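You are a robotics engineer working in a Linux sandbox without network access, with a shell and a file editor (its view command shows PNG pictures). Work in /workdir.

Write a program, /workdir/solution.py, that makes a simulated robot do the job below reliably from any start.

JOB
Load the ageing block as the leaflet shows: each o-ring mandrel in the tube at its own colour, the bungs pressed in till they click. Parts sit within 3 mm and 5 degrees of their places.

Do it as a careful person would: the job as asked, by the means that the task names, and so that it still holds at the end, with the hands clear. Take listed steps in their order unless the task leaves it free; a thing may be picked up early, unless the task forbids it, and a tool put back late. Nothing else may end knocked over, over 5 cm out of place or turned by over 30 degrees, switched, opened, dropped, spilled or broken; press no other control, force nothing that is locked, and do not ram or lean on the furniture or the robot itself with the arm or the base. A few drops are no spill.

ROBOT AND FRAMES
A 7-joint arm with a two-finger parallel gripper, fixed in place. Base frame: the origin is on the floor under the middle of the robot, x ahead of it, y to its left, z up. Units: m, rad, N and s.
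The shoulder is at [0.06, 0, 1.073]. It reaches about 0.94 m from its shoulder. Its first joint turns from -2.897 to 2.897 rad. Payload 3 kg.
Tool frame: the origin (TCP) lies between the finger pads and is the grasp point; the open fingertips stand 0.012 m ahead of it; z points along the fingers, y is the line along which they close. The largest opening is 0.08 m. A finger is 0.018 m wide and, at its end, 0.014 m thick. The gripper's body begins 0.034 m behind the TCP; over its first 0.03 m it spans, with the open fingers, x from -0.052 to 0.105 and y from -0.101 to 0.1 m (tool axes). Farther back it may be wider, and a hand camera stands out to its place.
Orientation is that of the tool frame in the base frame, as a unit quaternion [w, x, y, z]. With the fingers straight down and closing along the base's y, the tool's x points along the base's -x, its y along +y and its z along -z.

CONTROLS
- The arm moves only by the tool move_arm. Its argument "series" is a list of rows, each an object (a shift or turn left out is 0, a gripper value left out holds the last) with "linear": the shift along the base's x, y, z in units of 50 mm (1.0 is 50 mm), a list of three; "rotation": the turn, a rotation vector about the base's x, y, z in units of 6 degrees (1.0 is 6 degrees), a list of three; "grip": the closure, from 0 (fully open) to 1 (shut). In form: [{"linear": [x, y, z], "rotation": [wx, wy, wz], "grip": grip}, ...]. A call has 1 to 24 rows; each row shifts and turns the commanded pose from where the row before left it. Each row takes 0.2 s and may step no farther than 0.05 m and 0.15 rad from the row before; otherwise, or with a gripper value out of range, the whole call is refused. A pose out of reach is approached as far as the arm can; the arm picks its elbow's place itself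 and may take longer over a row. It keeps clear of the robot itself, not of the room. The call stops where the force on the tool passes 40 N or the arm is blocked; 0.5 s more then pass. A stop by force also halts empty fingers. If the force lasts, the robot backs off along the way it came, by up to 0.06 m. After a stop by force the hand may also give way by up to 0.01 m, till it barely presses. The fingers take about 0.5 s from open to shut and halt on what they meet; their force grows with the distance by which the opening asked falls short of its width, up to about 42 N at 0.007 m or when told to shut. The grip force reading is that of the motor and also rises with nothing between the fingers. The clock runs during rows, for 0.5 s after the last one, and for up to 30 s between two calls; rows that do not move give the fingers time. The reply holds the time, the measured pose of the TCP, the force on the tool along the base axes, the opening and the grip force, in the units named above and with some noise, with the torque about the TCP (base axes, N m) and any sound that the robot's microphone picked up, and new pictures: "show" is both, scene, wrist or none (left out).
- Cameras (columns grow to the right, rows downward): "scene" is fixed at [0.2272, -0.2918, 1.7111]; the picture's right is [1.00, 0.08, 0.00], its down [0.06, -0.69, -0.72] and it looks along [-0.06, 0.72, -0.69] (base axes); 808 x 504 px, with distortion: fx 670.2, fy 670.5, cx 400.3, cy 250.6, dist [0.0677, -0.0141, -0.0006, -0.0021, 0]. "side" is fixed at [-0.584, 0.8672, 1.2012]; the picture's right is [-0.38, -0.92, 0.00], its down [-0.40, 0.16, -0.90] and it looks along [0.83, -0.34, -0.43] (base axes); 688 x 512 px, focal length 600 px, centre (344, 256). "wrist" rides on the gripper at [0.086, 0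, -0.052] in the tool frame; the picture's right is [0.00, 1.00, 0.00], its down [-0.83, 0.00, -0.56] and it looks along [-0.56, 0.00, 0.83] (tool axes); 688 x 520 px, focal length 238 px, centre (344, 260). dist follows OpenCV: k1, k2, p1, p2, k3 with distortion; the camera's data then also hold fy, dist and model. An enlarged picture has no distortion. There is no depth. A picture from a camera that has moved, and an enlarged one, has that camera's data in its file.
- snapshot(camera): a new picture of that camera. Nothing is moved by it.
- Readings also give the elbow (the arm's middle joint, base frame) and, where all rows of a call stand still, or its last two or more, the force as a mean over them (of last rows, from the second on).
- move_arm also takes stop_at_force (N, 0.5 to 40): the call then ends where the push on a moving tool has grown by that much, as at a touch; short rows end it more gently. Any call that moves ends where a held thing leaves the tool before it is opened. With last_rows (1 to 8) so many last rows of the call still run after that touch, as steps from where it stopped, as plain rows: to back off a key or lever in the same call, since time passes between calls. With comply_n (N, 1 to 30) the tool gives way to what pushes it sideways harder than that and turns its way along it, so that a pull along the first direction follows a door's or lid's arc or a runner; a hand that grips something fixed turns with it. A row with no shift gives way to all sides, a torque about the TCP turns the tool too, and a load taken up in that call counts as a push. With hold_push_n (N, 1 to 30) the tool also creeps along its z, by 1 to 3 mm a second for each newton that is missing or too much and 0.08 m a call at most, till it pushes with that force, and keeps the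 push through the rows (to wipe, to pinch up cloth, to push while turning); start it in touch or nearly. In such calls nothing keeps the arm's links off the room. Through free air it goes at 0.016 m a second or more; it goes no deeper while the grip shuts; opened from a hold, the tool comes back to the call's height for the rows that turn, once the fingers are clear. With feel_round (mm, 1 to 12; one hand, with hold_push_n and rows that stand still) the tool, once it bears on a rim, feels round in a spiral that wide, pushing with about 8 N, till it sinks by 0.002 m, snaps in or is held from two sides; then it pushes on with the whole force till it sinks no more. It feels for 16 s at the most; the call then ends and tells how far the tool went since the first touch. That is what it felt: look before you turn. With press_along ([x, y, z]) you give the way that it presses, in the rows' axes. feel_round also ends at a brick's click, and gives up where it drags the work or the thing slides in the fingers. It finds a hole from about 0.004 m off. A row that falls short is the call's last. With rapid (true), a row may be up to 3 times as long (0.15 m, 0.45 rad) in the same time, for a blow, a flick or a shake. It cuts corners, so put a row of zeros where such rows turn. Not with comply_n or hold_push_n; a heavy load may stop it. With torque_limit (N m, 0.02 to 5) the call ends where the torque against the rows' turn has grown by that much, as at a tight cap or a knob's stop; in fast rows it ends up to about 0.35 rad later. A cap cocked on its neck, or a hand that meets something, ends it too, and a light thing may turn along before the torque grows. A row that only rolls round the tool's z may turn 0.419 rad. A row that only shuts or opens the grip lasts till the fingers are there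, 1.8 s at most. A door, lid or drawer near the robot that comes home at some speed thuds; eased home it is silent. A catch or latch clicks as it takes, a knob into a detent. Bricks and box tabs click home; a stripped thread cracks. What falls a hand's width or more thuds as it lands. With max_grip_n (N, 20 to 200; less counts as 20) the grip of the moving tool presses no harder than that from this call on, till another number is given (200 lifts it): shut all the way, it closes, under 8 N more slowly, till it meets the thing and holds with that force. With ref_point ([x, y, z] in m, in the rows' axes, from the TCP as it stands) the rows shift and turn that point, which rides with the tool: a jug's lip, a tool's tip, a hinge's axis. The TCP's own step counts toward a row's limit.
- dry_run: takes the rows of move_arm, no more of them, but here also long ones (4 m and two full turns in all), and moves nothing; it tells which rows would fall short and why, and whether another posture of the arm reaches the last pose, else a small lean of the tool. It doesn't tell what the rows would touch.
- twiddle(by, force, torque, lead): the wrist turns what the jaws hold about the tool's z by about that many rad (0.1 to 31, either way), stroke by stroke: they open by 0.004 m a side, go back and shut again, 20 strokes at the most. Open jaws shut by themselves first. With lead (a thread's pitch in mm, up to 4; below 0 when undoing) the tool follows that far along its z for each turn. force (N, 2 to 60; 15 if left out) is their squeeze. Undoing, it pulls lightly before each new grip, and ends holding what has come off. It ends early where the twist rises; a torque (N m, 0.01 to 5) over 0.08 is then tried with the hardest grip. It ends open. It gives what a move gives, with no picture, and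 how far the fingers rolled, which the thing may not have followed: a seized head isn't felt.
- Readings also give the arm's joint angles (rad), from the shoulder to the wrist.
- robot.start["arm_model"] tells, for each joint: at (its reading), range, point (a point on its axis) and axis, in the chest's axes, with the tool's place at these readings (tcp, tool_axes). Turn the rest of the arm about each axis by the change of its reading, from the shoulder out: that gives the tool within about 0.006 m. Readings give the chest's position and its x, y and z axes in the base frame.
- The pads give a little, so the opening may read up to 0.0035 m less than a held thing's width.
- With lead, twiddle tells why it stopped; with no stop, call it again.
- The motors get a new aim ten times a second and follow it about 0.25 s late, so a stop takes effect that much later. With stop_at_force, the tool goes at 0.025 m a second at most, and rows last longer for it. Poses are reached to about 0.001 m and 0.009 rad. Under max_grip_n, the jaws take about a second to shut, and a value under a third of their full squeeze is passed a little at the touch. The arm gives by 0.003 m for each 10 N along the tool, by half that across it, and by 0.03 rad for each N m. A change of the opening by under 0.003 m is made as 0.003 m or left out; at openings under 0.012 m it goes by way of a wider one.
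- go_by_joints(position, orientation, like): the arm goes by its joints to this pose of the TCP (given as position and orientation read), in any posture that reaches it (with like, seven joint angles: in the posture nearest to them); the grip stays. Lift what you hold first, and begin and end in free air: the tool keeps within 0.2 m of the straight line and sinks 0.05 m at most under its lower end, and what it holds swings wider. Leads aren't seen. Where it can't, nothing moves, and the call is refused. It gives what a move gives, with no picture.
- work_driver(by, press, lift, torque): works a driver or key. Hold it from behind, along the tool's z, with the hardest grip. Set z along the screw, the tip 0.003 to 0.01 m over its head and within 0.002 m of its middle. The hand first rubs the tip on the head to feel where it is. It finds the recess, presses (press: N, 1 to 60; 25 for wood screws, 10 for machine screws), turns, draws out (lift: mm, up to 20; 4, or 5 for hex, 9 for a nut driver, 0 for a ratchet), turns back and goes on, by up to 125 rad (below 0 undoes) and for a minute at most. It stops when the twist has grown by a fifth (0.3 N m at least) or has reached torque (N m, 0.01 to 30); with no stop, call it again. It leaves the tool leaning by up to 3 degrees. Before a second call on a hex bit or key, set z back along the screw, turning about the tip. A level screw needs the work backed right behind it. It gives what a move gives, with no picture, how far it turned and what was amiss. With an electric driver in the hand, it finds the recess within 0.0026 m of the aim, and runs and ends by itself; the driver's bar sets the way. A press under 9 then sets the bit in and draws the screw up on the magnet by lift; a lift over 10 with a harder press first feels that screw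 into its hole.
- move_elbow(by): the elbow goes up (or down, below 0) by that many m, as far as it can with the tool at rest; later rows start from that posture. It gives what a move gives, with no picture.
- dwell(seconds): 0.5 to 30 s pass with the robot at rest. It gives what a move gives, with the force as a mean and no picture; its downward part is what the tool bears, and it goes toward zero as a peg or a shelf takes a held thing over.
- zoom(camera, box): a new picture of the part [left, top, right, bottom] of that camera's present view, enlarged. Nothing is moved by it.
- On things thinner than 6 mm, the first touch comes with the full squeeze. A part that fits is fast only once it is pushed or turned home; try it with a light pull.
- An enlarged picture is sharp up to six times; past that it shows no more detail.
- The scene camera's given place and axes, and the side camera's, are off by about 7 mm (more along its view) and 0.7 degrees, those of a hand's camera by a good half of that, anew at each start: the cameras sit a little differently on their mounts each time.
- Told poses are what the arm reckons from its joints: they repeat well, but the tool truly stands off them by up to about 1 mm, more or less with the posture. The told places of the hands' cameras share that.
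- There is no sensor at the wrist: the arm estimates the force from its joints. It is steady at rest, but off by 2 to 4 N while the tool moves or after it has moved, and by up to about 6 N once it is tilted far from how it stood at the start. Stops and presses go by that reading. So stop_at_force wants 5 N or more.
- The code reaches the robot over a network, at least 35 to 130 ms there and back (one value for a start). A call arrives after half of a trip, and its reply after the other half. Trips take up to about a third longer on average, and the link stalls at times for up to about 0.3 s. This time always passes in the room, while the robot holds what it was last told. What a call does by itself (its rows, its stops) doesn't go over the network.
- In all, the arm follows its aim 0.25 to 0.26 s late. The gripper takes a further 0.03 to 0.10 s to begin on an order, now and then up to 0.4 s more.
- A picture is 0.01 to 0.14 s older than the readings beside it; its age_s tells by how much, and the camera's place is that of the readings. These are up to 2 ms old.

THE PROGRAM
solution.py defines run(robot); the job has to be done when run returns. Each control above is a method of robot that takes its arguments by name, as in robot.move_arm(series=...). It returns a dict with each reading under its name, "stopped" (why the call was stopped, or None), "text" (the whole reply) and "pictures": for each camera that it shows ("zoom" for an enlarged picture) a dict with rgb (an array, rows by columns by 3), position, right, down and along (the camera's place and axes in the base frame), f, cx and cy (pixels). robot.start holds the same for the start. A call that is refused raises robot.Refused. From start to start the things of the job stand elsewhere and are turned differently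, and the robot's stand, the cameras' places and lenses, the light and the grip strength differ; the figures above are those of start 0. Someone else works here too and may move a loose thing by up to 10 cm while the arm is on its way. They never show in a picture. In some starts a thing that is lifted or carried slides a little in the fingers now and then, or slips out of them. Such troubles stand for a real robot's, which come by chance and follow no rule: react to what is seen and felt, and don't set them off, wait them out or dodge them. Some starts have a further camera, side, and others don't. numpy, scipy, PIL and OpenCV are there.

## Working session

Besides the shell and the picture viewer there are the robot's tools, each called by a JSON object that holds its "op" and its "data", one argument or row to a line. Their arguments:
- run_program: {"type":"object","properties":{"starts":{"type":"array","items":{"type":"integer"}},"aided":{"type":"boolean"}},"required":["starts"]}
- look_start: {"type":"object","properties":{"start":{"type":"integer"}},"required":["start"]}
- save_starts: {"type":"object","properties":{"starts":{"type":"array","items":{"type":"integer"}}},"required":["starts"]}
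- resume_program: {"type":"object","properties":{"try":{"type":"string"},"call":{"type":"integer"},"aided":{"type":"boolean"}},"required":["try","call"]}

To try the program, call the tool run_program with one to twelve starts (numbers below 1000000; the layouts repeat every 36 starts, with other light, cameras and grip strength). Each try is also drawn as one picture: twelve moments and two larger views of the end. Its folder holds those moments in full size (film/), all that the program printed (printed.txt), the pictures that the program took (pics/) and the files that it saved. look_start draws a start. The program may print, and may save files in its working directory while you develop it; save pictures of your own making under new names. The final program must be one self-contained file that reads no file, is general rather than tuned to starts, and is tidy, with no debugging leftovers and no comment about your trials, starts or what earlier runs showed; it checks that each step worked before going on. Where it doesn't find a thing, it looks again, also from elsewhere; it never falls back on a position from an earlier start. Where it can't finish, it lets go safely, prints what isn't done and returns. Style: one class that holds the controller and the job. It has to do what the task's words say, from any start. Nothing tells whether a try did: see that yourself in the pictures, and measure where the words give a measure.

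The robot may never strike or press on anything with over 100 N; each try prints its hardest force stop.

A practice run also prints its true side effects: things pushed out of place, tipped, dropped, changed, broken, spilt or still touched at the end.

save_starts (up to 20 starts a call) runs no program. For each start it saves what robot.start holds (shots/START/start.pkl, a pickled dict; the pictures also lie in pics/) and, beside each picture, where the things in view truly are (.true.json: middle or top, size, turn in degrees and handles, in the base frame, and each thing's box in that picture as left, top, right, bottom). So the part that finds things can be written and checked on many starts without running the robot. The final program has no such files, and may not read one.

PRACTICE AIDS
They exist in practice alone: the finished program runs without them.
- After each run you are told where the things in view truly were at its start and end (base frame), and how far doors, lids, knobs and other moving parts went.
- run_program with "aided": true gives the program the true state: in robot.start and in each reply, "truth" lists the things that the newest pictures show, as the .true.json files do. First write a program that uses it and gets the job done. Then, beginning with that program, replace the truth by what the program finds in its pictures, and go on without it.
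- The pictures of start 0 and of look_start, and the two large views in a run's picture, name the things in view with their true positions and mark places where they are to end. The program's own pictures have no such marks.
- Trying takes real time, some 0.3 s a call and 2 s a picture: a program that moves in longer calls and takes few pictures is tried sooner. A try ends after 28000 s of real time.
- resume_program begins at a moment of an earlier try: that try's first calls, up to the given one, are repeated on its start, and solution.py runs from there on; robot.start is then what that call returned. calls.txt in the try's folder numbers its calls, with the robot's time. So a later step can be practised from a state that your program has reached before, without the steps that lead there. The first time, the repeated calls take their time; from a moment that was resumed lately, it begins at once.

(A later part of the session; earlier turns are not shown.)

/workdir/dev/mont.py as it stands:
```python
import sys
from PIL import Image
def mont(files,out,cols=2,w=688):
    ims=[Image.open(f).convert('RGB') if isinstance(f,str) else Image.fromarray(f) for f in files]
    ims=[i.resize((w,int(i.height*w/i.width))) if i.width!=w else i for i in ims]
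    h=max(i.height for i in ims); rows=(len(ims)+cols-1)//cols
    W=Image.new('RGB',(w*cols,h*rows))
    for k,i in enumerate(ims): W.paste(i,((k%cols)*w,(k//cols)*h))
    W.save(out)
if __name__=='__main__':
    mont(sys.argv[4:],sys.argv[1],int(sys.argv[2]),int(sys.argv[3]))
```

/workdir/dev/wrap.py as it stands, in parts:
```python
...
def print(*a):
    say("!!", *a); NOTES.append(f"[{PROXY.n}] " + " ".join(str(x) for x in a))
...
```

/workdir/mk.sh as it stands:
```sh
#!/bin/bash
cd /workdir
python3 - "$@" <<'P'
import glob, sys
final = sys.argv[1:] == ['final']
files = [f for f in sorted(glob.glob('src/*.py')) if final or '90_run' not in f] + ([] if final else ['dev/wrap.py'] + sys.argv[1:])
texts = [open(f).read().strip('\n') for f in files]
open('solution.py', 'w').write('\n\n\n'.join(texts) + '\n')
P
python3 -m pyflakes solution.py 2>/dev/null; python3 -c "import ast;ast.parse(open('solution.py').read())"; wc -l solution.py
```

View /workdir/runs/089_start283/film.png

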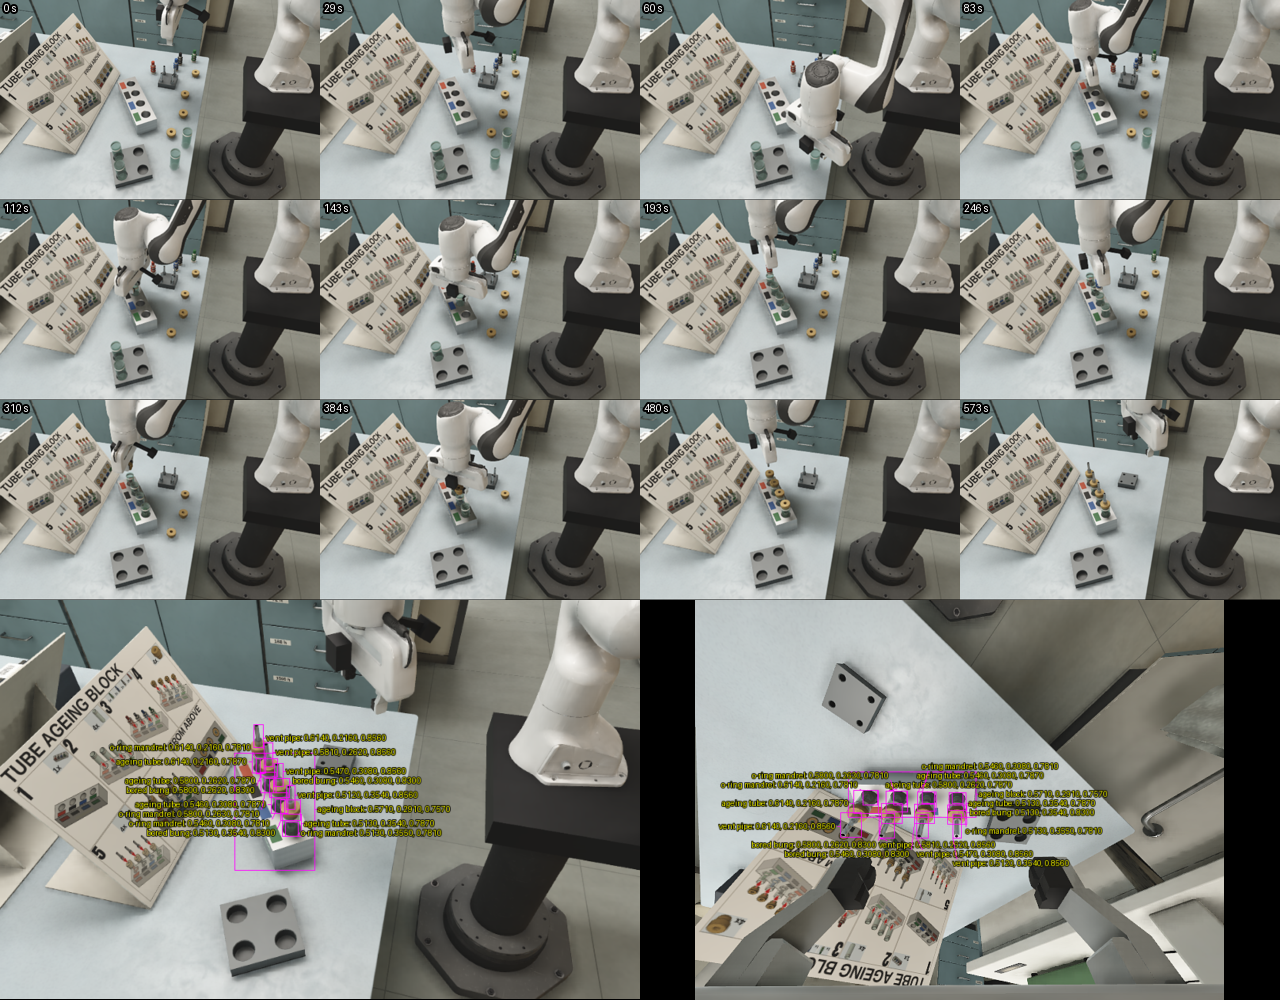

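```bash
cd /workdir && ./mk.sh final && python3 dev/lint.py && cmp solution.py final_v5.py && grep -n -i "truth\|open(\|pickle\|debug\|trial\|TODO\|earlier\|import \|print(\|sleep" solution.py; tail -4 solution.py
```

```text
2023 solution.py
unused in free_hand {'attempt'}
once: ['__init__']
self undefined set() self unused set()
long [] blank3 0
8:import functools
9:import itertools
10:from types import SimpleNamespace as Record
12:import cv2
13:import numpy as np
14:from scipy.optimize import least_squares
15:from scipy.spatial import ConvexHull, KDTree
16:from scipy.spatial.transform import Rotation
491:    def gaps_at(trial):
493:            ((project(view, apply(trial, edges.points)) - pixels) * normals).sum(1) * pixel_size(view, pivot)
500:            trials = shifted(start, pivot, (amounts + np.eye(len(amounts) + 1, len(amounts), -1) * 1e-3) @ freedoms)
501:            gaps = np.array([gaps_at(trial) for trial in trials])
2004:                print(f"Setback: {trouble}.")
2019:            print(f"Not done: the {STATIONS[station]} station, from its {kind} on.")


def run(robot):
    BlockLoader(robot).do_job()
```

{"op": "run_program", "data": {
  "starts": [290,291,292,293,294,295,296,297,298,299,300,301]
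}}

```text
start 290: the program ran to its end; ended at 699 s after 459 calls; force stops 0; side effects: none; picture: runs/090_start290/film.png
truly, at the start (base frame, m): ageing block middle [0.452, 0.632, 0.757], turned -48.0 degrees; ageing tube middle [0.22, 0.646, 0.772], turned -65.0 degrees; ageing tube middle [0.182, 0.717, 0.772], turned -175.0 degrees; ageing tube middle [0.137, 0.667, 0.772], turned 31.0 degrees; ageing tube middle [0.309, 0.807, 0.776], turned 34.0 degrees; o-ring mandrel middle [0.593, 0.532, 0.762], turned 133.0 degrees; o-ring mandrel middle [0.419, 0.342, 0.762], turned -15.0 degrees; o-ring mandrel middle [0.548, 0.396, 0.762], turned 102.0 degrees; o-ring mandrel middle [0.47, 0.416, 0.762], turned 92.0 degrees; vent pipe middle [0.385, 0.489, 0.766], turned 24.0 degrees; vent pipe middle [0.404, 0.447, 0.766], turned 24.0 degrees; vent pipe middle [0.427, 0.507, 0.766], turned 24.0 degrees; vent pipe middle [0.446, 0.465, 0.766], turned 24.0 degrees; bored bung middle [0.363, 0.568, 0.742], turned -100.0 degrees; bored bung middle [0.322, 0.645, 0.742], turned 21.0 degrees; bored bung middle [0.335, 0.512, 0.742], turned -38.0 degrees
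truly, at the end (base frame, m): ageing block middle [0.452, 0.632, 0.757], turned -48.0 degrees; ageing tube middle [0.477, 0.617, 0.787], turned 62.0 degrees; ageing tube middle [0.401, 0.701, 0.787], turned -84.0 degrees; ageing tube middle [0.439, 0.659, 0.787], turned -164.0 degrees; ageing tube middle [0.515, 0.574, 0.787], turned 86.0 degrees; o-ring mandrel middle [0.401, 0.701, 0.781], turned -70.0 degrees; o-ring mandrel middle [0.44, 0.658, 0.781], turned 161.0 degrees; o-ring mandrel middle [0.476, 0.617, 0.781], turned -139.0 degrees; o-ring mandrel middle [0.515, 0.575, 0.781], turned 63.0 degrees; vent pipe middle [0.44, 0.658, 0.856], turned 13.0 degrees; vent pipe middle [0.4, 0.7, 0.856], turned 11.0 degrees; vent pipe middle [0.477, 0.617, 0.856], turned 5.0 degrees; vent pipe middle [0.516, 0.574, 0.856], turned 25.0 degrees; bored bung middle [0.515, 0.574, 0.83], turned -94.0 degrees; bored bung middle [0.477, 0.617, 0.83], turned -118.0 degrees; bored bung middle [0.439, 0.659, 0.83], turned -164.0 degrees
Setback: the tube slipped out of the fingers.

start 291: the program ran to its end; ended at 631 s after 454 calls; force stops 0; side effects: none; picture: runs/090_start291/film.png
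truly, at the start (base frame, m): ageing block middle [0.635, 0.273, 0.757], turned -42.0 degrees; ageing tube middle [0.491, 0.429, 0.772], turned -129.0 degrees; ageing tube middle [0.429, 0.437, 0.772], turned 116.0 degrees; ageing tube middle [0.421, 0.526, 0.772], turned 91.0 degrees; ageing tube middle [0.622, 0.461, 0.776], turned 4.0 degrees; o-ring mandrel middle [0.635, 0.092, 0.762], turned -174.0 degrees; o-ring mandrel middle [0.583, -0.059, 0.762], turned -2.0 degrees; o-ring mandrel middle [0.672, 0.042, 0.762], turned -160.0 degrees; o-ring mandrel middle [0.495, -0.033, 0.762], turned 11.0 degrees; vent pipe middle [0.509, 0.108, 0.766], turned -2.0 degrees; vent pipe middle [0.508, 0.062, 0.766], turned -2.0 degrees; vent pipe middle [0.555, 0.106, 0.766], turned -2.0 degrees; vent pipe middle [0.554, 0.06, 0.766], turned -2.0 degrees; bored bung middle [0.416, 0.305, 0.742], turned 2.0 degrees; bored bung middle [0.47, 0.337, 0.742], turned 9.0 degrees; bored bung middle [0.456, 0.242, 0.742], turned -175.0 degrees
truly, at the end (base frame, m): ageing block middle [0.635, 0.273, 0.757], turned -42.0 degrees; ageing tube middle [0.703, 0.222, 0.787], turned -127.0 degrees; ageing tube middle [0.661, 0.261, 0.787], turned 107.0 degrees; ageing tube middle [0.62, 0.299, 0.787], turned 64.0 degrees; ageing tube middle [0.577, 0.337, 0.787], turned -110.0 degrees; o-ring mandrel middle [0.578, 0.336, 0.781], turned 132.0 degrees; o-ring mandrel middle [0.619, 0.299, 0.781], turned 65.0 degrees; o-ring mandrel middle [0.662, 0.26, 0.781], turned -99.0 degrees; o-ring mandrel middle [0.704, 0.222, 0.781], turned 69.0 degrees; vent pipe middle [0.577, 0.337, 0.856], turned -5.0 degrees; vent pipe middle [0.62, 0.299, 0.856], turned 25.0 degrees; vent pipe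 middle [0.662, 0.261, 0.856], turned -14.0 degrees; vent pipe middle [0.703, 0.222, 0.856], turned 15.0 degrees; bored bung middle [0.577, 0.337, 0.83], turned -110.0 degrees; bored bung middle [0.703, 0.222, 0.83], turned 53.0 degrees; bored bung middle [0.62, 0.299, 0.83], turned -116.0 degrees
Setback: a tube holder isn't where it was.

start 292: the program ran to its end; ended at 579 s after 415 calls; force stops 0; side effects: none; picture: runs/090_start292/film.png
truly, at the start (base frame, m): ageing block middle [0.249, -0.575, 0.757], turned 0.0 degrees; ageing tube middle [0.531, -0.332, 0.772], turned -25.0 degrees; ageing tube middle [0.319, -0.464, 0.772], turned -39.0 degrees; ageing tube middle [0.606, -0.483, 0.772], turned -20.0 degrees; ageing tube middle [0.411, -0.478, 0.776], turned -103.0 degrees; o-ring mandrel middle [-0.058, -0.575, 0.762], turned -33.0 degrees; o-ring mandrel middle [0.053, -0.493, 0.762], turned 78.0 degrees; o-ring mandrel middle [-0.012, -0.447, 0.762], turned -63.0 degrees; o-ring mandrel middle [-0.073, -0.434, 0.762], turned -100.0 degrees; vent pipe middle [0.183, -0.447, 0.766], turned -79.0 degrees; vent pipe middle [0.137, -0.455, 0.766], turned -79.0 degrees; vent pipe middle [0.191, -0.492, 0.766], turned -79.0 degrees; vent pipe middle [0.146, -0.5, 0.766], turned -79.0 degrees; bored bung middle [0.342, -0.358, 0.742], turned -41.0 degrees; bored bung middle [0.258, -0.369, 0.742], turned -123.0 degrees; bored bung middle [0.068, -0.312, 0.742], turned 62.0 degrees
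truly, at the end (base frame, m): ageing block middle [0.249, -0.575, 0.757], turned 0.0 degrees; ageing tube middle [0.335, -0.565, 0.787], turned 11.0 degrees; ageing tube middle [0.164, -0.565, 0.787], turned -60.0 degrees; ageing tube middle [0.221, -0.565, 0.787], turned -21.0 degrees; ageing tube middle [0.278, -0.566, 0.787], turned 55.0 degrees; o-ring mandrel middle [0.163, -0.565, 0.781], turned 12.0 degrees; o-ring mandrel middle [0.221, -0.565, 0.781], turned 138.0 degrees; o-ring mandrel middle [0.278, -0.566, 0.781], turned 108.0 degrees; o-ring mandrel middle [0.335, -0.565, 0.781], turned -3.0 degrees; vent pipe middle [0.164, -0.565, 0.856], turned -124.0 degrees; vent pipe middle [0.22, -0.565, 0.856], turned -79.0 degrees; vent pipe middle [0.278, -0.566, 0.856], turned -45.0 degrees; vent pipe middle [0.335, -0.565, 0.856], turned -125.0 degrees; bored bung middle [0.164, -0.565, 0.83], turned 30.0 degrees; bored bung middle [0.221, -0.565, 0.83], turned -21.0 degrees; bored bung middle [0.335, -0.565, 0.83], turned -169.0 degrees

start 293: the program ran to its end; ended at 656 s after 480 calls; force stops 0; side effects: none; picture: runs/090_start293/film.png
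truly, at the start (base frame, m): ageing block middle [0.338, 0.579, 0.757], turned -43.0 degrees; ageing tube middle [-0.056, 0.808, 0.772], turned -104.0 degrees; ageing tube middle [0.085, 0.761, 0.776], turned 51.0 degrees; ageing tube middle [0.076, 0.851, 0.776], turned 51.0 degrees; ageing tube middle [0.215, 0.731, 0.772], turned -74.0 degrees; o-ring mandrel middle [0.349, 0.392, 0.762], turned -27.0 degrees; o-ring mandrel middle [0.213, 0.422, 0.762], turned 16.0 degrees; o-ring mandrel middle [0.486, 0.352, 0.762], turned 41.0 degrees; o-ring mandrel middle [0.289, 0.34, 0.762], turned 65.0 degrees; vent pipe middle [0.444, 0.472, 0.766], turned 36.0 degrees; vent pipe middle [0.471, 0.434, 0.766], turned 36.0 degrees; vent pipe middle [0.482, 0.499, 0.766], turned 36.0 degrees; vent pipe middle [0.509, 0.461, 0.766], turned 36.0 degrees; bored bung middle [0.058, 0.5, 0.742], turned -121.0 degrees; bored bung middle [0.151, 0.602, 0.742], turned -62.0 degrees; bored bung middle [0.107, 0.441, 0.742], turned -6.0 degrees
truly, at the end (base frame, m): ageing block middle [0.338, 0.579, 0.757], turned -43.0 degrees; ageing tube middle [0.365, 0.566, 0.787], turned 7.0 degrees; ageing tube middle [0.323, 0.604, 0.787], turned 86.0 degrees; ageing tube middle [0.406, 0.527, 0.787], turned 145.0 degrees; ageing tube middle [0.281, 0.643, 0.787], turned 44.0 degrees; o-ring mandrel middle [0.281, 0.642, 0.781], turned -143.0 degrees; o-ring mandrel middle [0.323, 0.605, 0.781], turned 16.0 degrees; o-ring mandrel middle [0.366, 0.566, 0.781], turned 177.0 degrees; o-ring mandrel middle [0.406, 0.526, 0.781], turned 154.0 degrees; vent pipe middle [0.406, 0.527, 0.856], turned 95.0 degrees; vent pipe middle [0.281, 0.643, 0.856], turned 14.0 degrees; vent pipe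 middle [0.364, 0.566, 0.856], turned 74.0 degrees; vent pipe middle [0.323, 0.605, 0.856], turned 7.0 degrees; bored bung middle [0.281, 0.643, 0.83], turned 44.0 degrees; bored bung middle [0.406, 0.527, 0.83], turned 55.0 degrees; bored bung middle [0.323, 0.604, 0.83], turned 86.0 degrees
Setback: the bung tipped in the tube's mouth.

start 294: the program ran to its end; ended at 574 s after 423 calls; force stops 0; side effects: none; picture: runs/090_start294/film.png
truly, at the start (base frame, m): ageing block middle [0.581, 0.424, 0.757], turned 148.0 degrees; ageing tube middle [0.264, 0.487, 0.772], turned -85.0 degrees; ageing tube middle [0.215, 0.43, 0.772], turned 13.0 degrees; ageing tube middle [0.285, 0.711, 0.772], turned 167.0 degrees; ageing tube middle [0.373, 0.648, 0.776], turned 63.0 degrees; o-ring mandrel middle [0.696, 0.248, 0.762], turned 74.0 degrees; o-ring mandrel middle [0.65, 0.207, 0.762], turned 106.0 degrees; o-ring mandrel middle [0.646, 0.104, 0.762], turned 54.0 degrees; o-ring mandrel middle [0.631, 0.012, 0.762], turned -101.0 degrees; vent pipe middle [0.51, 0.19, 0.766], turned 61.0 degrees; vent pipe middle [0.55, 0.167, 0.766], turned 61.0 degrees; vent pipe middle [0.533, 0.23, 0.766], turned 61.0 degrees; vent pipe middle [0.573, 0.207, 0.766], turned 61.0 degrees; bored bung middle [0.318, 0.382, 0.742], turned -28.0 degrees; bored bung middle [0.436, 0.54, 0.742], turned -175.0 degrees; bored bung middle [0.427, 0.351, 0.742], turned -144.0 degrees
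truly, at the end (base frame, m): ageing block middle [0.581, 0.424, 0.757], turned 148.0 degrees; ageing tube middle [0.552, 0.431, 0.787], turned -108.0 degrees; ageing tube middle [0.648, 0.371, 0.787], turned 93.0 degrees; ageing tube middle [0.6, 0.401, 0.787], turned -170.0 degrees; ageing tube middle [0.504, 0.462, 0.787], turned 115.0 degrees; o-ring mandrel middle [0.647, 0.37, 0.781], turned 103.0 degrees; o-ring mandrel middle [0.601, 0.401, 0.781], turned -171.0 degrees; o-ring mandrel middle [0.552, 0.431, 0.781], turned 114.0 degrees; o-ring mandrel middle [0.503, 0.461, 0.781], turned 33.0 degrees; vent pipe middle [0.552, 0.431, 0.856], turned 95.0 degrees; vent pipe middle [0.648, 0.37, 0.856], turned 85.0 degrees; vent pipe middle [0.503, 0.462, 0.856], turned 80.0 degrees; vent pipe middle [0.6, 0.401, 0.856], turned 95.0 degrees; bored bung middle [0.6, 0.401, 0.83], turned 10.0 degrees; bored bung middle [0.504, 0.462, 0.83], turned 115.0 degrees; bored bung middle [0.648, 0.371, 0.83], turned 3.0 degrees

start 295: the program ran to its end; ended at 636 s after 429 calls; force stops 0; side effects: none; picture: runs/090_start295/film.png
truly, at the start (base frame, m): ageing block middle [0.22, 0.656, 0.757], turned -35.0 degrees; ageing tube middle [-0.111, 0.676, 0.776], turned 57.0 degrees; ageing tube middle [0.083, 0.636, 0.772], turned -141.0 degrees; ageing tube middle [0.013, 0.8, 0.772], turned -176.0 degrees; ageing tube middle [0.082, 0.76, 0.772], turned 91.0 degrees; o-ring mandrel middle [0.338, 0.523, 0.762], turned 89.0 degrees; o-ring mandrel middle [0.261, 0.346, 0.762], turned -27.0 degrees; o-ring mandrel middle [0.344, 0.36, 0.762], turned 130.0 degrees; o-ring mandrel middle [0.244, 0.284, 0.762], turned -74.0 degrees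; vent pipe middle [0.374, 0.46, 0.766], turned 26.0 degrees; vent pipe middle [0.395, 0.418, 0.766], turned 26.0 degrees; vent pipe middle [0.416, 0.48, 0.766], turned 26.0 degrees; vent pipe middle [0.436, 0.439, 0.766], turned 26.0 degrees; bored bung middle [0.045, 0.557, 0.742], turned 81.0 degrees; bored bung middle [0.12, 0.527, 0.742], turned -110.0 degrees; bored bung middle [0.24, 0.484, 0.742], turned 175.0 degrees
truly, at the end (base frame, m): ageing block middle [0.22, 0.656, 0.757], turned -35.0 degrees; ageing tube middle [0.202, 0.679, 0.787], turned -114.0 degrees; ageing tube middle [0.155, 0.711, 0.787], turned 19.0 degrees; ageing tube middle [0.296, 0.615, 0.787], turned 162.0 degrees; ageing tube middle [0.249, 0.647, 0.787], turned -175.0 degrees; o-ring mandrel middle [0.156, 0.711, 0.781], turned -74.0 degrees; o-ring mandrel middle [0.202, 0.68, 0.781], turned -170.0 degrees; o-ring mandrel middle [0.25, 0.647, 0.781], turned -117.0 degrees; o-ring mandrel middle [0.296, 0.615, 0.781], turned -161.0 degrees; vent pipe middle [0.154, 0.711, 0.856], turned 25.0 degrees; vent pipe middle [0.202, 0.68, 0.856], turned 58.0 degrees; vent pipe middle [0.249, 0.646, 0.856], turned 25.0 degrees; vent pipe middle [0.296, 0.615, 0.856], turned 39.0 degrees; bored bung middle [0.202, 0.679, 0.83], turned -24.0 degrees; bored bung middle [0.296, 0.615, 0.83], turned -18.0 degrees; bored bung middle [0.155, 0.711, 0.83], turned 19.0 degrees

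start 296: the program ran to its end; ended at 3020 s after 1145 calls; force stops 0; side effects: none; picture: runs/090_start296/film.png
truly, at the start (base frame, m): ageing block middle [0.687, 0.324, 0.757], turned -119.0 degrees; ageing tube middle [0.517, 0.533, 0.772], turned -43.0 degrees; ageing tube middle [0.485, 0.605, 0.772], turned -101.0 degrees; ageing tube middle [0.573, 0.659, 0.772], turned -94.0 degrees; ageing tube middle [0.683, 0.505, 0.776], turned -3.0 degrees; o-ring mandrel middle [0.743, 0.069, 0.762], turned -94.0 degrees; o-ring mandrel middle [0.523, 0.07, 0.762], turned 132.0 degrees; o-ring mandrel middle [0.743, 0.01, 0.762], turned 11.0 degrees; o-ring mandrel middle [0.559, 0.019, 0.762], turned 108.0 degrees; vent pipe middle [0.572, 0.173, 0.766], turned 0.0 degrees; vent pipe middle [0.572, 0.127, 0.766], turned 0.0 degrees; vent pipe middle [0.618, 0.173, 0.766], turned 0.0 degrees; vent pipe middle [0.618, 0.127, 0.766], turned 0.0 degrees; bored bung middle [0.474, 0.42, 0.742], turned 80.0 degrees; bored bung middle [0.538, 0.449, 0.742], turned -19.0 degrees; bored bung middle [0.533, 0.287, 0.742], turned -72.0 degrees
truly, at the end (base frame, m): ageing block middle [0.687, 0.324, 0.757], turned -119.0 degrees; ageing tube middle [0.737, 0.394, 0.787], turned 25.0 degrees; ageing tube middle [0.708, 0.344, 0.787], turned -47.0 degrees; ageing tube middle [0.653, 0.245, 0.787], turned 3.0 degrees; ageing tube middle [0.681, 0.295, 0.787], turned 25.0 degrees; o-ring mandrel middle [0.736, 0.395, 0.781], turned -7.0 degrees; o-ring mandrel middle [0.709, 0.344, 0.781], turned 161.0 degrees; o-ring mandrel middle [0.68, 0.294, 0.781], turned 52.0 degrees; o-ring mandrel middle [0.654, 0.245, 0.781], turned 144.0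 degrees; vent pipe middle [0.737, 0.394, 0.856], turned -65.0 degrees; vent pipe middle [0.708, 0.345, 0.856], turned -22.0 degrees; vent pipe middle [0.619, 0.203, 0.737], turned 54.0 degrees; vent pipe middle [0.681, 0.295, 0.856], turned -25.0 degrees; bored bung middle [0.681, 0.295, 0.83], turned 115.0 degrees; bored bung middle [0.708, 0.344, 0.83], turned 43.0 degrees; bored bung middle [0.653, 0.245, 0.83], turned 93.0 degrees
Setback: the pipe slipped out of the fingers.
Setback: the pipe slipped out of the fingers.
Setback: no pipe can be reached.
Setback: no pipe can be reached.
Setback: no pipe can be reached.
Setback: no pipe can be reached.
Setback: no pipe can be reached.
Setback: no pipe can be reached.
Setback: no pipe can be reached.
Not done: the green station, from its pipe on.

start 297: the program ran to its end; ended at 709 s after 468 calls; force stops 0; side effects: none; picture: runs/090_start297/film.png
truly, at the start (base frame, m): ageing block middle [0.632, 0.249, 0.757], turned -118.0 degrees; ageing tube middle [0.458, 0.514, 0.772], turned -28.0 degrees; ageing tube middle [0.494, 0.346, 0.772], turned -132.0 degrees; ageing tube middle [0.645, 0.642, 0.772], turned -14.0 degrees; ageing tube middle [0.591, 0.432, 0.776], turned 6.0 degrees; o-ring mandrel middle [0.466, -0.03, 0.762], turned 66.0 degrees; o-ring mandrel middle [0.422, 0.066, 0.762], turned -81.0 degrees; o-ring mandrel middle [0.527, -0.056, 0.762], turned 127.0 degrees; o-ring mandrel middle [0.476, -0.119, 0.762], turned -165.0 degrees; vent pipe middle [0.592, 0.066, 0.766], turned -13.0 degrees; vent pipe middle [0.582, 0.022, 0.766], turned -13.0 degrees; vent pipe middle [0.637, 0.056, 0.766], turned -13.0 degrees; vent pipe middle [0.627, 0.011, 0.766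], turned -13.0 degrees; bored bung middle [0.499, 0.26, 0.742], turned 150.0 degrees; bored bung middle [0.433, 0.32, 0.742], turned 170.0 degrees; bored bung middle [0.51, 0.094, 0.742], turned -1.0 degrees
truly, at the end (base frame, m): ageing block middle [0.632, 0.249, 0.757], turned -118.0 degrees; ageing tube middle [0.627, 0.219, 0.787], turned -52.0 degrees; ageing tube middle [0.653, 0.27, 0.787], turned -89.0 degrees; ageing tube middle [0.601, 0.169, 0.787], turned -7.0 degrees; ageing tube middle [0.68, 0.32, 0.787], turned 44.0 degrees; o-ring mandrel middle [0.68, 0.321, 0.781], turned 162.0 degrees; o-ring mandrel middle [0.654, 0.27, 0.781], turned -65.0 degrees; o-ring mandrel middle [0.627, 0.218, 0.781], turned 115.0 degrees; o-ring mandrel middle [0.601, 0.17, 0.781], turned -90.0 degrees; vent pipe middle [0.679, 0.32, 0.856], turned -55.0 degrees; vent pipe middle [0.653, 0.271, 0.856], turned -25.0 degrees; vent pipe middle [0.6, 0.169, 0.856], turned -17.0 degrees; vent pipe middle [0.626, 0.219, 0.856], turned -55.0 degrees; bored bung middle [0.601, 0.169, 0.83], turned -97.0 degrees; bored bung middle [0.68, 0.32, 0.83], turned -136.0 degrees; bored bung middle [0.653, 0.27, 0.83], turned 91.0 degrees
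Setback: the tube slipped out of the fingers.
Setback: the pipe slipped out of the fingers.

start 298: the program ran to its end; ended at 580 s after 402 calls; force stops 0; side effects: none; picture: runs/090_start298/film.png
truly, at the start (base frame, m): ageing block middle [0.166, 0.63, 0.757], turned -25.0 degrees; ageing tube middle [-0.205, 0.72, 0.772], turned -78.0 degrees; ageing tube middle [-0.184, 0.616, 0.772], turned 54.0 degrees; ageing tube middle [0.009, 0.726, 0.772], turned 153.0 degrees; ageing tube middle [-0.043, 0.673, 0.776], turned 42.0 degrees; o-ring mandrel middle [0.331, 0.413, 0.762], turned 10.0 degrees; o-ring mandrel middle [0.202, 0.377, 0.762], turned -81.0 degrees; o-ring mandrel middle [0.321, 0.351, 0.762], turned 21.0 degrees; o-ring mandrel middle [0.308, 0.294, 0.762], turned 56.0 degrees; vent pipe middle [0.255, 0.494, 0.766], turned 22.0 degrees; vent pipe middle [0.273, 0.452, 0.766], turned 22.0 degrees; vent pipe middle [0.298, 0.512, 0.766], turned 22.0 degrees; vent pipe middle [0.315, 0.469, 0.766], turned 22.0 degrees; bored bung middle [0.0, 0.593, 0.742], turned -78.0 degrees; bored bung middle [0.027, 0.477, 0.742], turned -10.0 degrees; bored bung middle [0.085, 0.525, 0.742], turned 178.0 degrees
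truly, at the end (base frame, m): ageing block middle [0.166, 0.63, 0.757], turned -25.0 degrees; ageing tube middle [0.247, 0.602, 0.787], turned -53.0 degrees; ageing tube middle [0.144, 0.65, 0.787], turned 82.0 degrees; ageing tube middle [0.196, 0.627, 0.787], turned -93.0 degrees; ageing tube middle [0.093, 0.674, 0.787], turned 98.0 degrees; o-ring mandrel middle [0.093, 0.673, 0.781], turned 100.0 degrees; o-ring mandrel middle [0.143, 0.65, 0.781], turned 173.0 degrees; o-ring mandrel middle [0.195, 0.626, 0.781], turned 125.0 degrees; o-ring mandrel middle [0.247, 0.602, 0.781], turned 112.0 degrees; vent pipe middle [0.144, 0.651, 0.856], turned 35.0 degrees; vent pipe middle [0.196, 0.627, 0.856], turned 81.0 degrees; vent pipe middle [0.248, 0.602, 0.856], turned 25.0 degrees; vent pipe middle [0.093, 0.674, 0.856], turned 36.0 degrees; bored bung middle [0.247, 0.602, 0.83], turned 37.0 degrees; bored bung middle [0.144, 0.65, 0.83], turned 82.0 degrees; bored bung middle [0.093, 0.674, 0.83], turned 8.0 degrees

start 299: the program ran to its end; ended at 555 s after 403 calls; force stops 0; side effects: none; picture: runs/090_start299/film.png
truly, at the start (base frame, m): ageing block middle [0.731, 0.227, 0.757], turned -85.0 degrees; ageing tube middle [0.611, 0.597, 0.772], turned -107.0 degrees; ageing tube middle [0.476, 0.49, 0.772], turned 15.0 degrees; ageing tube middle [0.746, 0.548, 0.772], turned 100.0 degrees; ageing tube middle [0.535, 0.345, 0.772], turned 122.0 degrees; o-ring mandrel middle [0.75, 0.043, 0.762], turned 166.0 degrees; o-ring mandrel middle [0.559, -0.029, 0.762], turned -69.0 degrees; o-ring mandrel middle [0.654, -0.069, 0.762], turned 23.0 degrees; o-ring mandrel middle [0.487, -0.068, 0.762], turned 75.0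 degrees; vent pipe middle [0.572, 0.073, 0.766], turned 0.0 degrees; vent pipe middle [0.572, 0.027, 0.766], turned 0.0 degrees; vent pipe middle [0.618, 0.073, 0.766], turned 0.0 degrees; vent pipe middle [0.618, 0.027, 0.766], turned 0.0 degrees; bored bung middle [0.527, 0.28, 0.742], turned -130.0 degrees; bored bung middle [0.589, 0.193, 0.742], turned -75.0 degrees; bored bung middle [0.498, 0.162, 0.742], turned -66.0 degrees
truly, at the end (base frame, m): ageing block middle [0.732, 0.227, 0.757], turned -85.0 degrees; ageing tube middle [0.743, 0.199, 0.787], turned -23.0 degrees; ageing tube middle [0.733, 0.313, 0.787], turned 47.0 degrees; ageing tube middle [0.748, 0.142, 0.787], turned -88.0 degrees; ageing tube middle [0.738, 0.257, 0.787], turned -128.0 degrees; o-ring mandrel middle [0.734, 0.313, 0.781], turned -132.0 degrees; o-ring mandrel middle [0.738, 0.256, 0.781], turned 20.0 degrees; o-ring mandrel middle [0.743, 0.198, 0.781], turned 126.0 degrees; o-ring mandrel middle [0.748, 0.142, 0.781], turned -108.0 degrees; vent pipe middle [0.733, 0.313, 0.856], turned -25.0 degrees; vent pipe middle [0.738, 0.257, 0.856], turned 20.0 degrees; vent pipe middle [0.744, 0.199, 0.856], turned -35.0 degrees; vent pipe middle [0.748, 0.142, 0.856], turned 10.0 degrees; bored bung middle [0.743, 0.199, 0.83], turned -23.0 degrees; bored bung middle [0.733, 0.313, 0.83], turned -43.0 degrees; bored bung middle [0.738, 0.257, 0.83], turned 52.0 degrees

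start 300: the program ran to its end; ended at 613 s after 440 calls; force stops 0; side effects: none; picture: runs/090_start300/film.png
truly, at the start (base frame, m): ageing block middle [0.31, 0.566, 0.757], turned -22.0 degrees; ageing tube middle [-0.06, 0.671, 0.772], turned 123.0 degrees; ageing tube middle [0.008, 0.528, 0.772], turned 161.0 degrees; ageing tube middle [0.19, 0.689, 0.772], turned 27.0 degrees; ageing tube middle [0.149, 0.653, 0.772], turned -109.0 degrees; o-ring mandrel middle [0.426, 0.273, 0.762], turned -80.0 degrees; o-ring mandrel middle [0.266, 0.291, 0.762], turned 50.0 degrees; o-ring mandrel middle [0.511, 0.418, 0.762], turned -37.0 degrees; o-ring mandrel middle [0.354, 0.233, 0.762], turned 114.0 degrees; vent pipe middle [0.357, 0.378, 0.766], turned 35.0 degrees; vent pipe middle [0.384, 0.34, 0.766], turned 35.0 degrees; vent pipe middle [0.395, 0.404, 0.766], turned 35.0 degrees; vent pipe middle [0.421, 0.367, 0.766], turned 35.0 degrees; bored bung middle [0.095, 0.46, 0.742], turned 39.0 degrees; bored bung middle [0.172, 0.491, 0.742], turned -173.0 degrees; bored bung middle [0.267, 0.435, 0.742], turned 168.0 degrees
truly, at the end (base frame, m): ageing block middle [0.31, 0.566, 0.757], turned -22.0 degrees; ageing tube middle [0.235, 0.607, 0.787], turned 161.0 degrees; ageing tube middle [0.34, 0.563, 0.787], turned -127.0 degrees; ageing tube middle [0.287, 0.585, 0.787], turned 128.0 degrees; ageing tube middle [0.393, 0.542, 0.787], turned -8.0 degrees; o-ring mandrel middle [0.235, 0.606, 0.781], turned 7.0 degrees; o-ring mandrel middle [0.286, 0.584, 0.781], turned 130.0 degrees; o-ring mandrel middle [0.34, 0.563, 0.781], turned -20.0 degrees; o-ring mandrel middle [0.392, 0.542, 0.781], turned 12.0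 degrees; vent pipe middle [0.235, 0.606, 0.856], turned 25.0 degrees; vent pipe middle [0.287, 0.586, 0.856], turned 55.0 degrees; vent pipe middle [0.339, 0.563, 0.856], turned 15.0 degrees; vent pipe middle [0.393, 0.542, 0.856], turned 45.0 degrees; bored bung middle [0.34, 0.563, 0.83], turned 143.0 degrees; bored bung middle [0.287, 0.585, 0.83], turned -52.0 degrees; bored bung middle [0.393, 0.542, 0.83], turned -98.0 degrees
Setback: the tube slipped out of the fingers.

start 301: the program ran to its end; ended at 540 s after 397 calls; force stops 0; side effects: none; picture: runs/090_start301/film.png
truly, at the start (base frame, m): ageing block middle [0.566, -0.31, 0.757], turned -146.0 degrees; ageing tube middle [0.727, 0.074, 0.772], turned 63.0 degrees; ageing tube middle [0.576, 0.034, 0.772], turned -74.0 degrees; ageing tube middle [0.617, 0.076, 0.772], turned 61.0 degrees; ageing tube middle [0.596, -0.112, 0.772], turned 47.0 degrees; o-ring mandrel middle [0.418, -0.507, 0.762], turned 115.0 degrees; o-ring mandrel middle [0.281, -0.291, 0.762], turned -38.0 degrees; o-ring mandrel middle [0.263, -0.373, 0.762], turned 33.0 degrees; o-ring mandrel middle [0.302, -0.439, 0.762], turned 156.0 degrees; vent pipe middle [0.367, -0.236, 0.766], turned -47.0 degrees; vent pipe middle [0.333, -0.268, 0.766], turned -47.0 degrees; vent pipe middle [0.398, -0.27, 0.766], turned -47.0 degrees; vent pipe middle [0.364, -0.301, 0.766], turned -47.0 degrees; bored bung middle [0.474, -0.096, 0.742], turned 109.0 degrees; bored bung middle [0.539, -0.174, 0.742], turned 8.0 degrees; bored bung middle [0.412, -0.172, 0.742], turned -175.0 degrees
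truly, at the end (base frame, m): ageing block middle [0.566, -0.311, 0.757], turned -146.0 degrees; ageing tube middle [0.501, -0.366, 0.787], turned 113.0 degrees; ageing tube middle [0.548, -0.334, 0.787], turned -39.0 degrees; ageing tube middle [0.595, -0.302, 0.787], turned 97.0 degrees; ageing tube middle [0.642, -0.27, 0.787], turned 98.0 degrees; o-ring mandrel middle [0.641, -0.27, 0.781], turned -151.0 degrees; o-ring mandrel middle [0.595, -0.302, 0.781], turned -16.0 degrees; o-ring mandrel middle [0.548, -0.333, 0.781], turned 108.0 degrees; o-ring mandrel middle [0.5, -0.366, 0.781], turned -136.0 degrees; vent pipe middle [0.642, -0.27, 0.856], turned -84.0 degrees; vent pipe middle [0.595, -0.302, 0.856], turned -49.0 degrees; vent pipe middle [0.548, -0.333, 0.856], turned -78.0 degrees; vent pipe middle [0.5, -0.365, 0.856], turned -59.0 degrees; bored bung middle [0.595, -0.302, 0.83], turned -173.0 degrees; bored bung middle [0.642, -0.27, 0.83], turned 98.0 degrees; bored bung middle [0.548, -0.334, 0.83], turned -39.0 degrees
```

```bash
cd /workdir; cmp solution.py final_v5.py && cmp solution.py runs/090_start296/solution.py && echo same; ls runs/090_start296/pics | wc -l; ls runs/090_start296/film; cat dev/fpics.py; grep -n -i "left the tool\|dry_run" runs/090_start296/calls.txt | tail -8 | cut -c1-140; sed -n '380,384p' runs/090_start296/calls.txt | cut -c1-200
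```

```text
same
968
00_0s.png
01_60s.png
02_141s.png
03_223s.png
04_351s.png
05_696s.png
06_863s.png
07_1236s.png
08_1549s.png
09_1952s.png
10_2743s.png
11_3020s.png
# fpics.py RUN FIRST LAST out.png [cols] [w]: montage of the pictures of a final-build run between two calls
import sys,glob,os,cv2,numpy as np
sys.path.insert(0,'/workdir/dev')
from mont import mont
def pics(run):
    d=f'/workdir/runs/{run}'
    calls=[int(l.split()[0]) for l in open(d+'/calls.txt') if l.split()[-1] in('snapshot','zoom')]
    files=[f for f in sorted(glob.glob(d+'/pics/*.png'),key=lambda f:int(os.path.basename(f).split('_')[0])) if not os.path.basename(f).startswith('000')]
    assert len(files)==len(calls),(len(files),len(calls))
    return dict(zip(calls,files))
if __name__=='__main__':
    run,a,b,out=sys.argv[1],int(sys.argv[2]),int(sys.argv[3]),sys.argv[4]
    cols=int(sys.argv[5]) if len(sys.argv)>5 else 4; w=int(sys.argv[6]) if len(sys.argv)>6 else 340
    ims=[]
    for c,f in pics(run).items():
        if a<=c<=b:
            im=cv2.imread(f)[:,:,::-1]; im=cv2.resize(im,(w,int(im.shape[0]*w/im.shape[1])),interpolation=cv2.INTER_AREA).copy()
            cv2.putText(im,str(c),(4,18),0,.6,(255,0,0),2); ims.append(im)
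    mont(ims,out,cols,w)
358:358 504.9 s dry_run
367:367 515.6 s dry_run
379:379 531.6 s dry_run
388:388 541.5 s dry_run
413:413 589.6 s dry_run
422:422 600.5 s dry_run
455:455 695.6 s dry_run
464:464 705.8 s dry_run
380 535.6 s move_arm
381 535.7 s snapshot
382 535.8 s zoom
383 537.2 s move_arm
384 539.2 s move_arm
```

View /workdir/runs/090_start296/film.png

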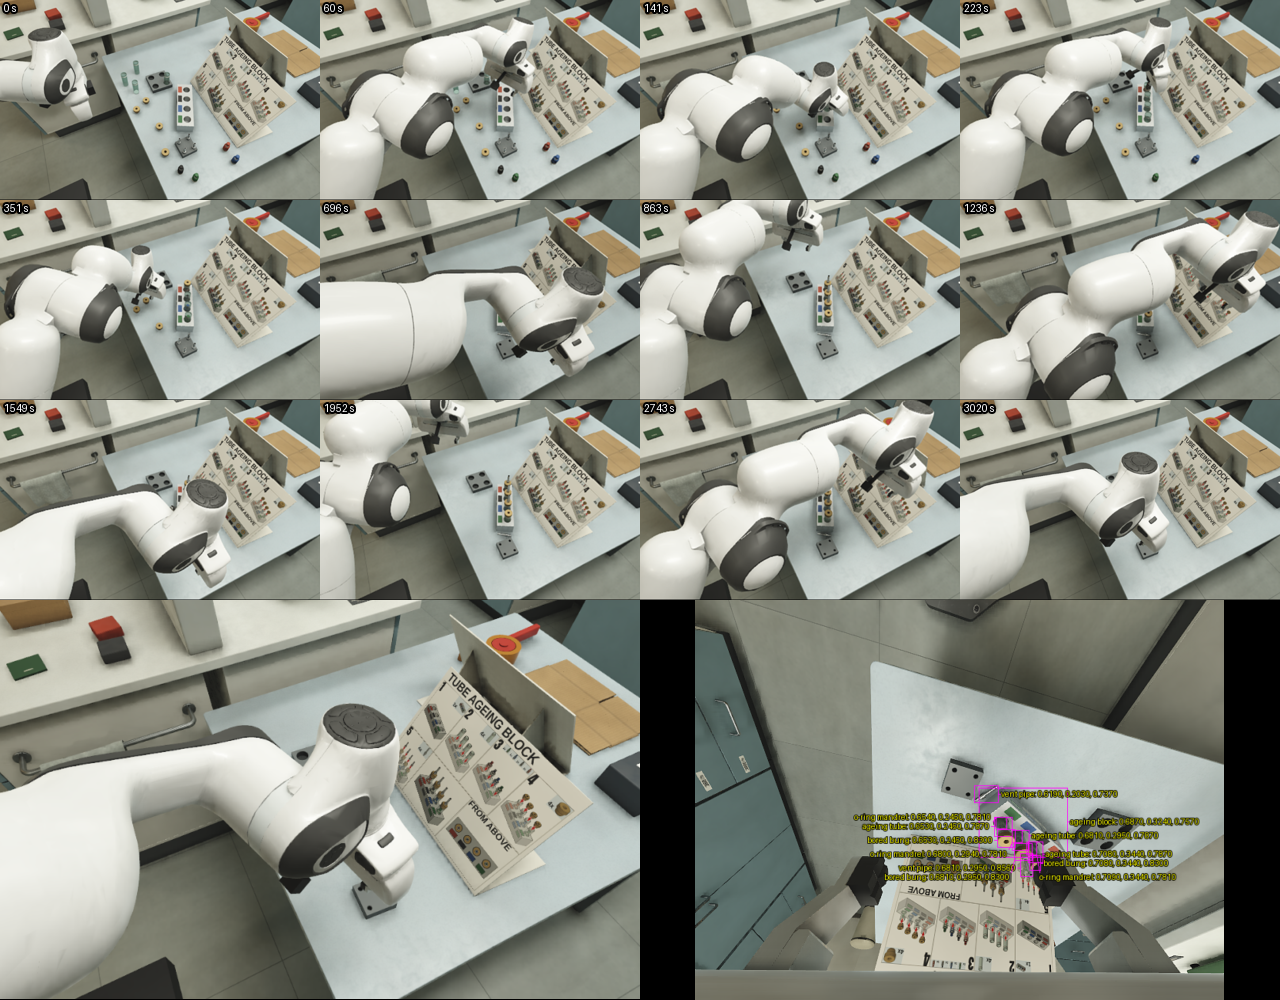

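```bash
cd /workdir && python3 dev/fpics.py 090_start296 478 505 /tmp/m.png 4 330; cat > /tmp/chk.py <<'E'
import numpy as np
D={ # block x y turn | tubes | mandrels (red, black, blue, green) | pipes | bungs, in mm
290:"452 632 -48|477 617 401 701 439 659 515 574|401 701 440 658 476 617 515 575|440 658 400 700 477 617 516 574|515 574 477 617 439 659",
291:"635 273 -42|703 222 661 261 620 299 577 337|578 336 619 299 662 260 704 222|577 337 620 299 662 261 703 222|577 337 703 222 620 299",
292:"249 -575 0|335 -565 164 -565 221 -565 278 -566|163 -565 221 -565 278 -566 335 -565|164 -565 220 -565 278 -566 335 -565|164 -565 221 -565 335 -565",
293:"338 579 -43|365 566 323 604 406 527 281 643|281 642 323 605 366 566 406 526|406 527 281 643 364 566 323 605|281 643 406 527 323 604",
294:"581 424 148|552 431 648 371 600 401 504 462|647 370 601 401 552 431 503 461|552 431 648 370 503 462 600 401|600 401 504 462 648 371",
295:"220 656 -35|202 679 155 711 296 615 249 647|156 711 202 680 250 647 296 615|154 711 202 680 249 646 296 615|202 679 296 615 155 711",
297:"632 249 -118|627 219 653 270 601 169 680 320|680 321 654 270 627 218 601 170|679 320 653 271 600 169 626 219|601 169 680 320 653 270",
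298:"166 630 -25|247 602 144 650 196 627 93 674|93 673 143 650 195 626 247 602|144 651 196 627 248 602 93 674|247 602 144 650 93 674",
299:"732 227 -85|743 199 733 313 748 142 738 257|734 313 738 256 743 198 748 142|733 313 738 257 744 199 748 142|743 199 733 313 738 257",
300:"310 566 -22|235 607 340 563 287 585 393 542|235 606 286 584 340 563 392 542|235 606 287 586 339 563 393 542|340 563 287 585 393 542",
301:"566 -311 -146|501 -366 548 -334 595 -302 642 -270|641 -270 595 -302 548 -333 500 -366|642 -270 595 -302 548 -333 500 -365|595 -302 642 -270 548 -334"}
for s,t in D.items():
    b,*g=[np.array(x.split(),float) for x in t.split('|')]; a=np.radians(b[2]); R=np.array([[np.cos(a),-np.sin(a)],[np.sin(a),np.cos(a)]])
    S=b[:2]+np.c_[(np.arange(4)-1.5)*57.2,[9]*4]@R.T; d=[np.linalg.norm(x.reshape(-1,1,2)-S,axis=2) for x in g]
    print(s,'worst %.1f mm'%max(x.min(1).max() for x in d),'colours',d[1].argmin(1).tolist()==[0,1,2,3],end=' | ')
E
python3 /tmp/chk.py
```

```text
290 worst 2.2 mm colours True | 291 worst 1.8 mm colours True | 292 worst 1.3 mm colours True | 293 worst 2.1 mm colours True | 294 worst 2.2 mm colours True | 295 worst 1.9 mm colours True | 297 worst 1.7 mm colours True | 298 worst 1.7 mm colours True | 299 worst 1.4 mm colours True | 300 worst 1.4 mm colours True | 301 worst 1.6 mm colours True | 
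```

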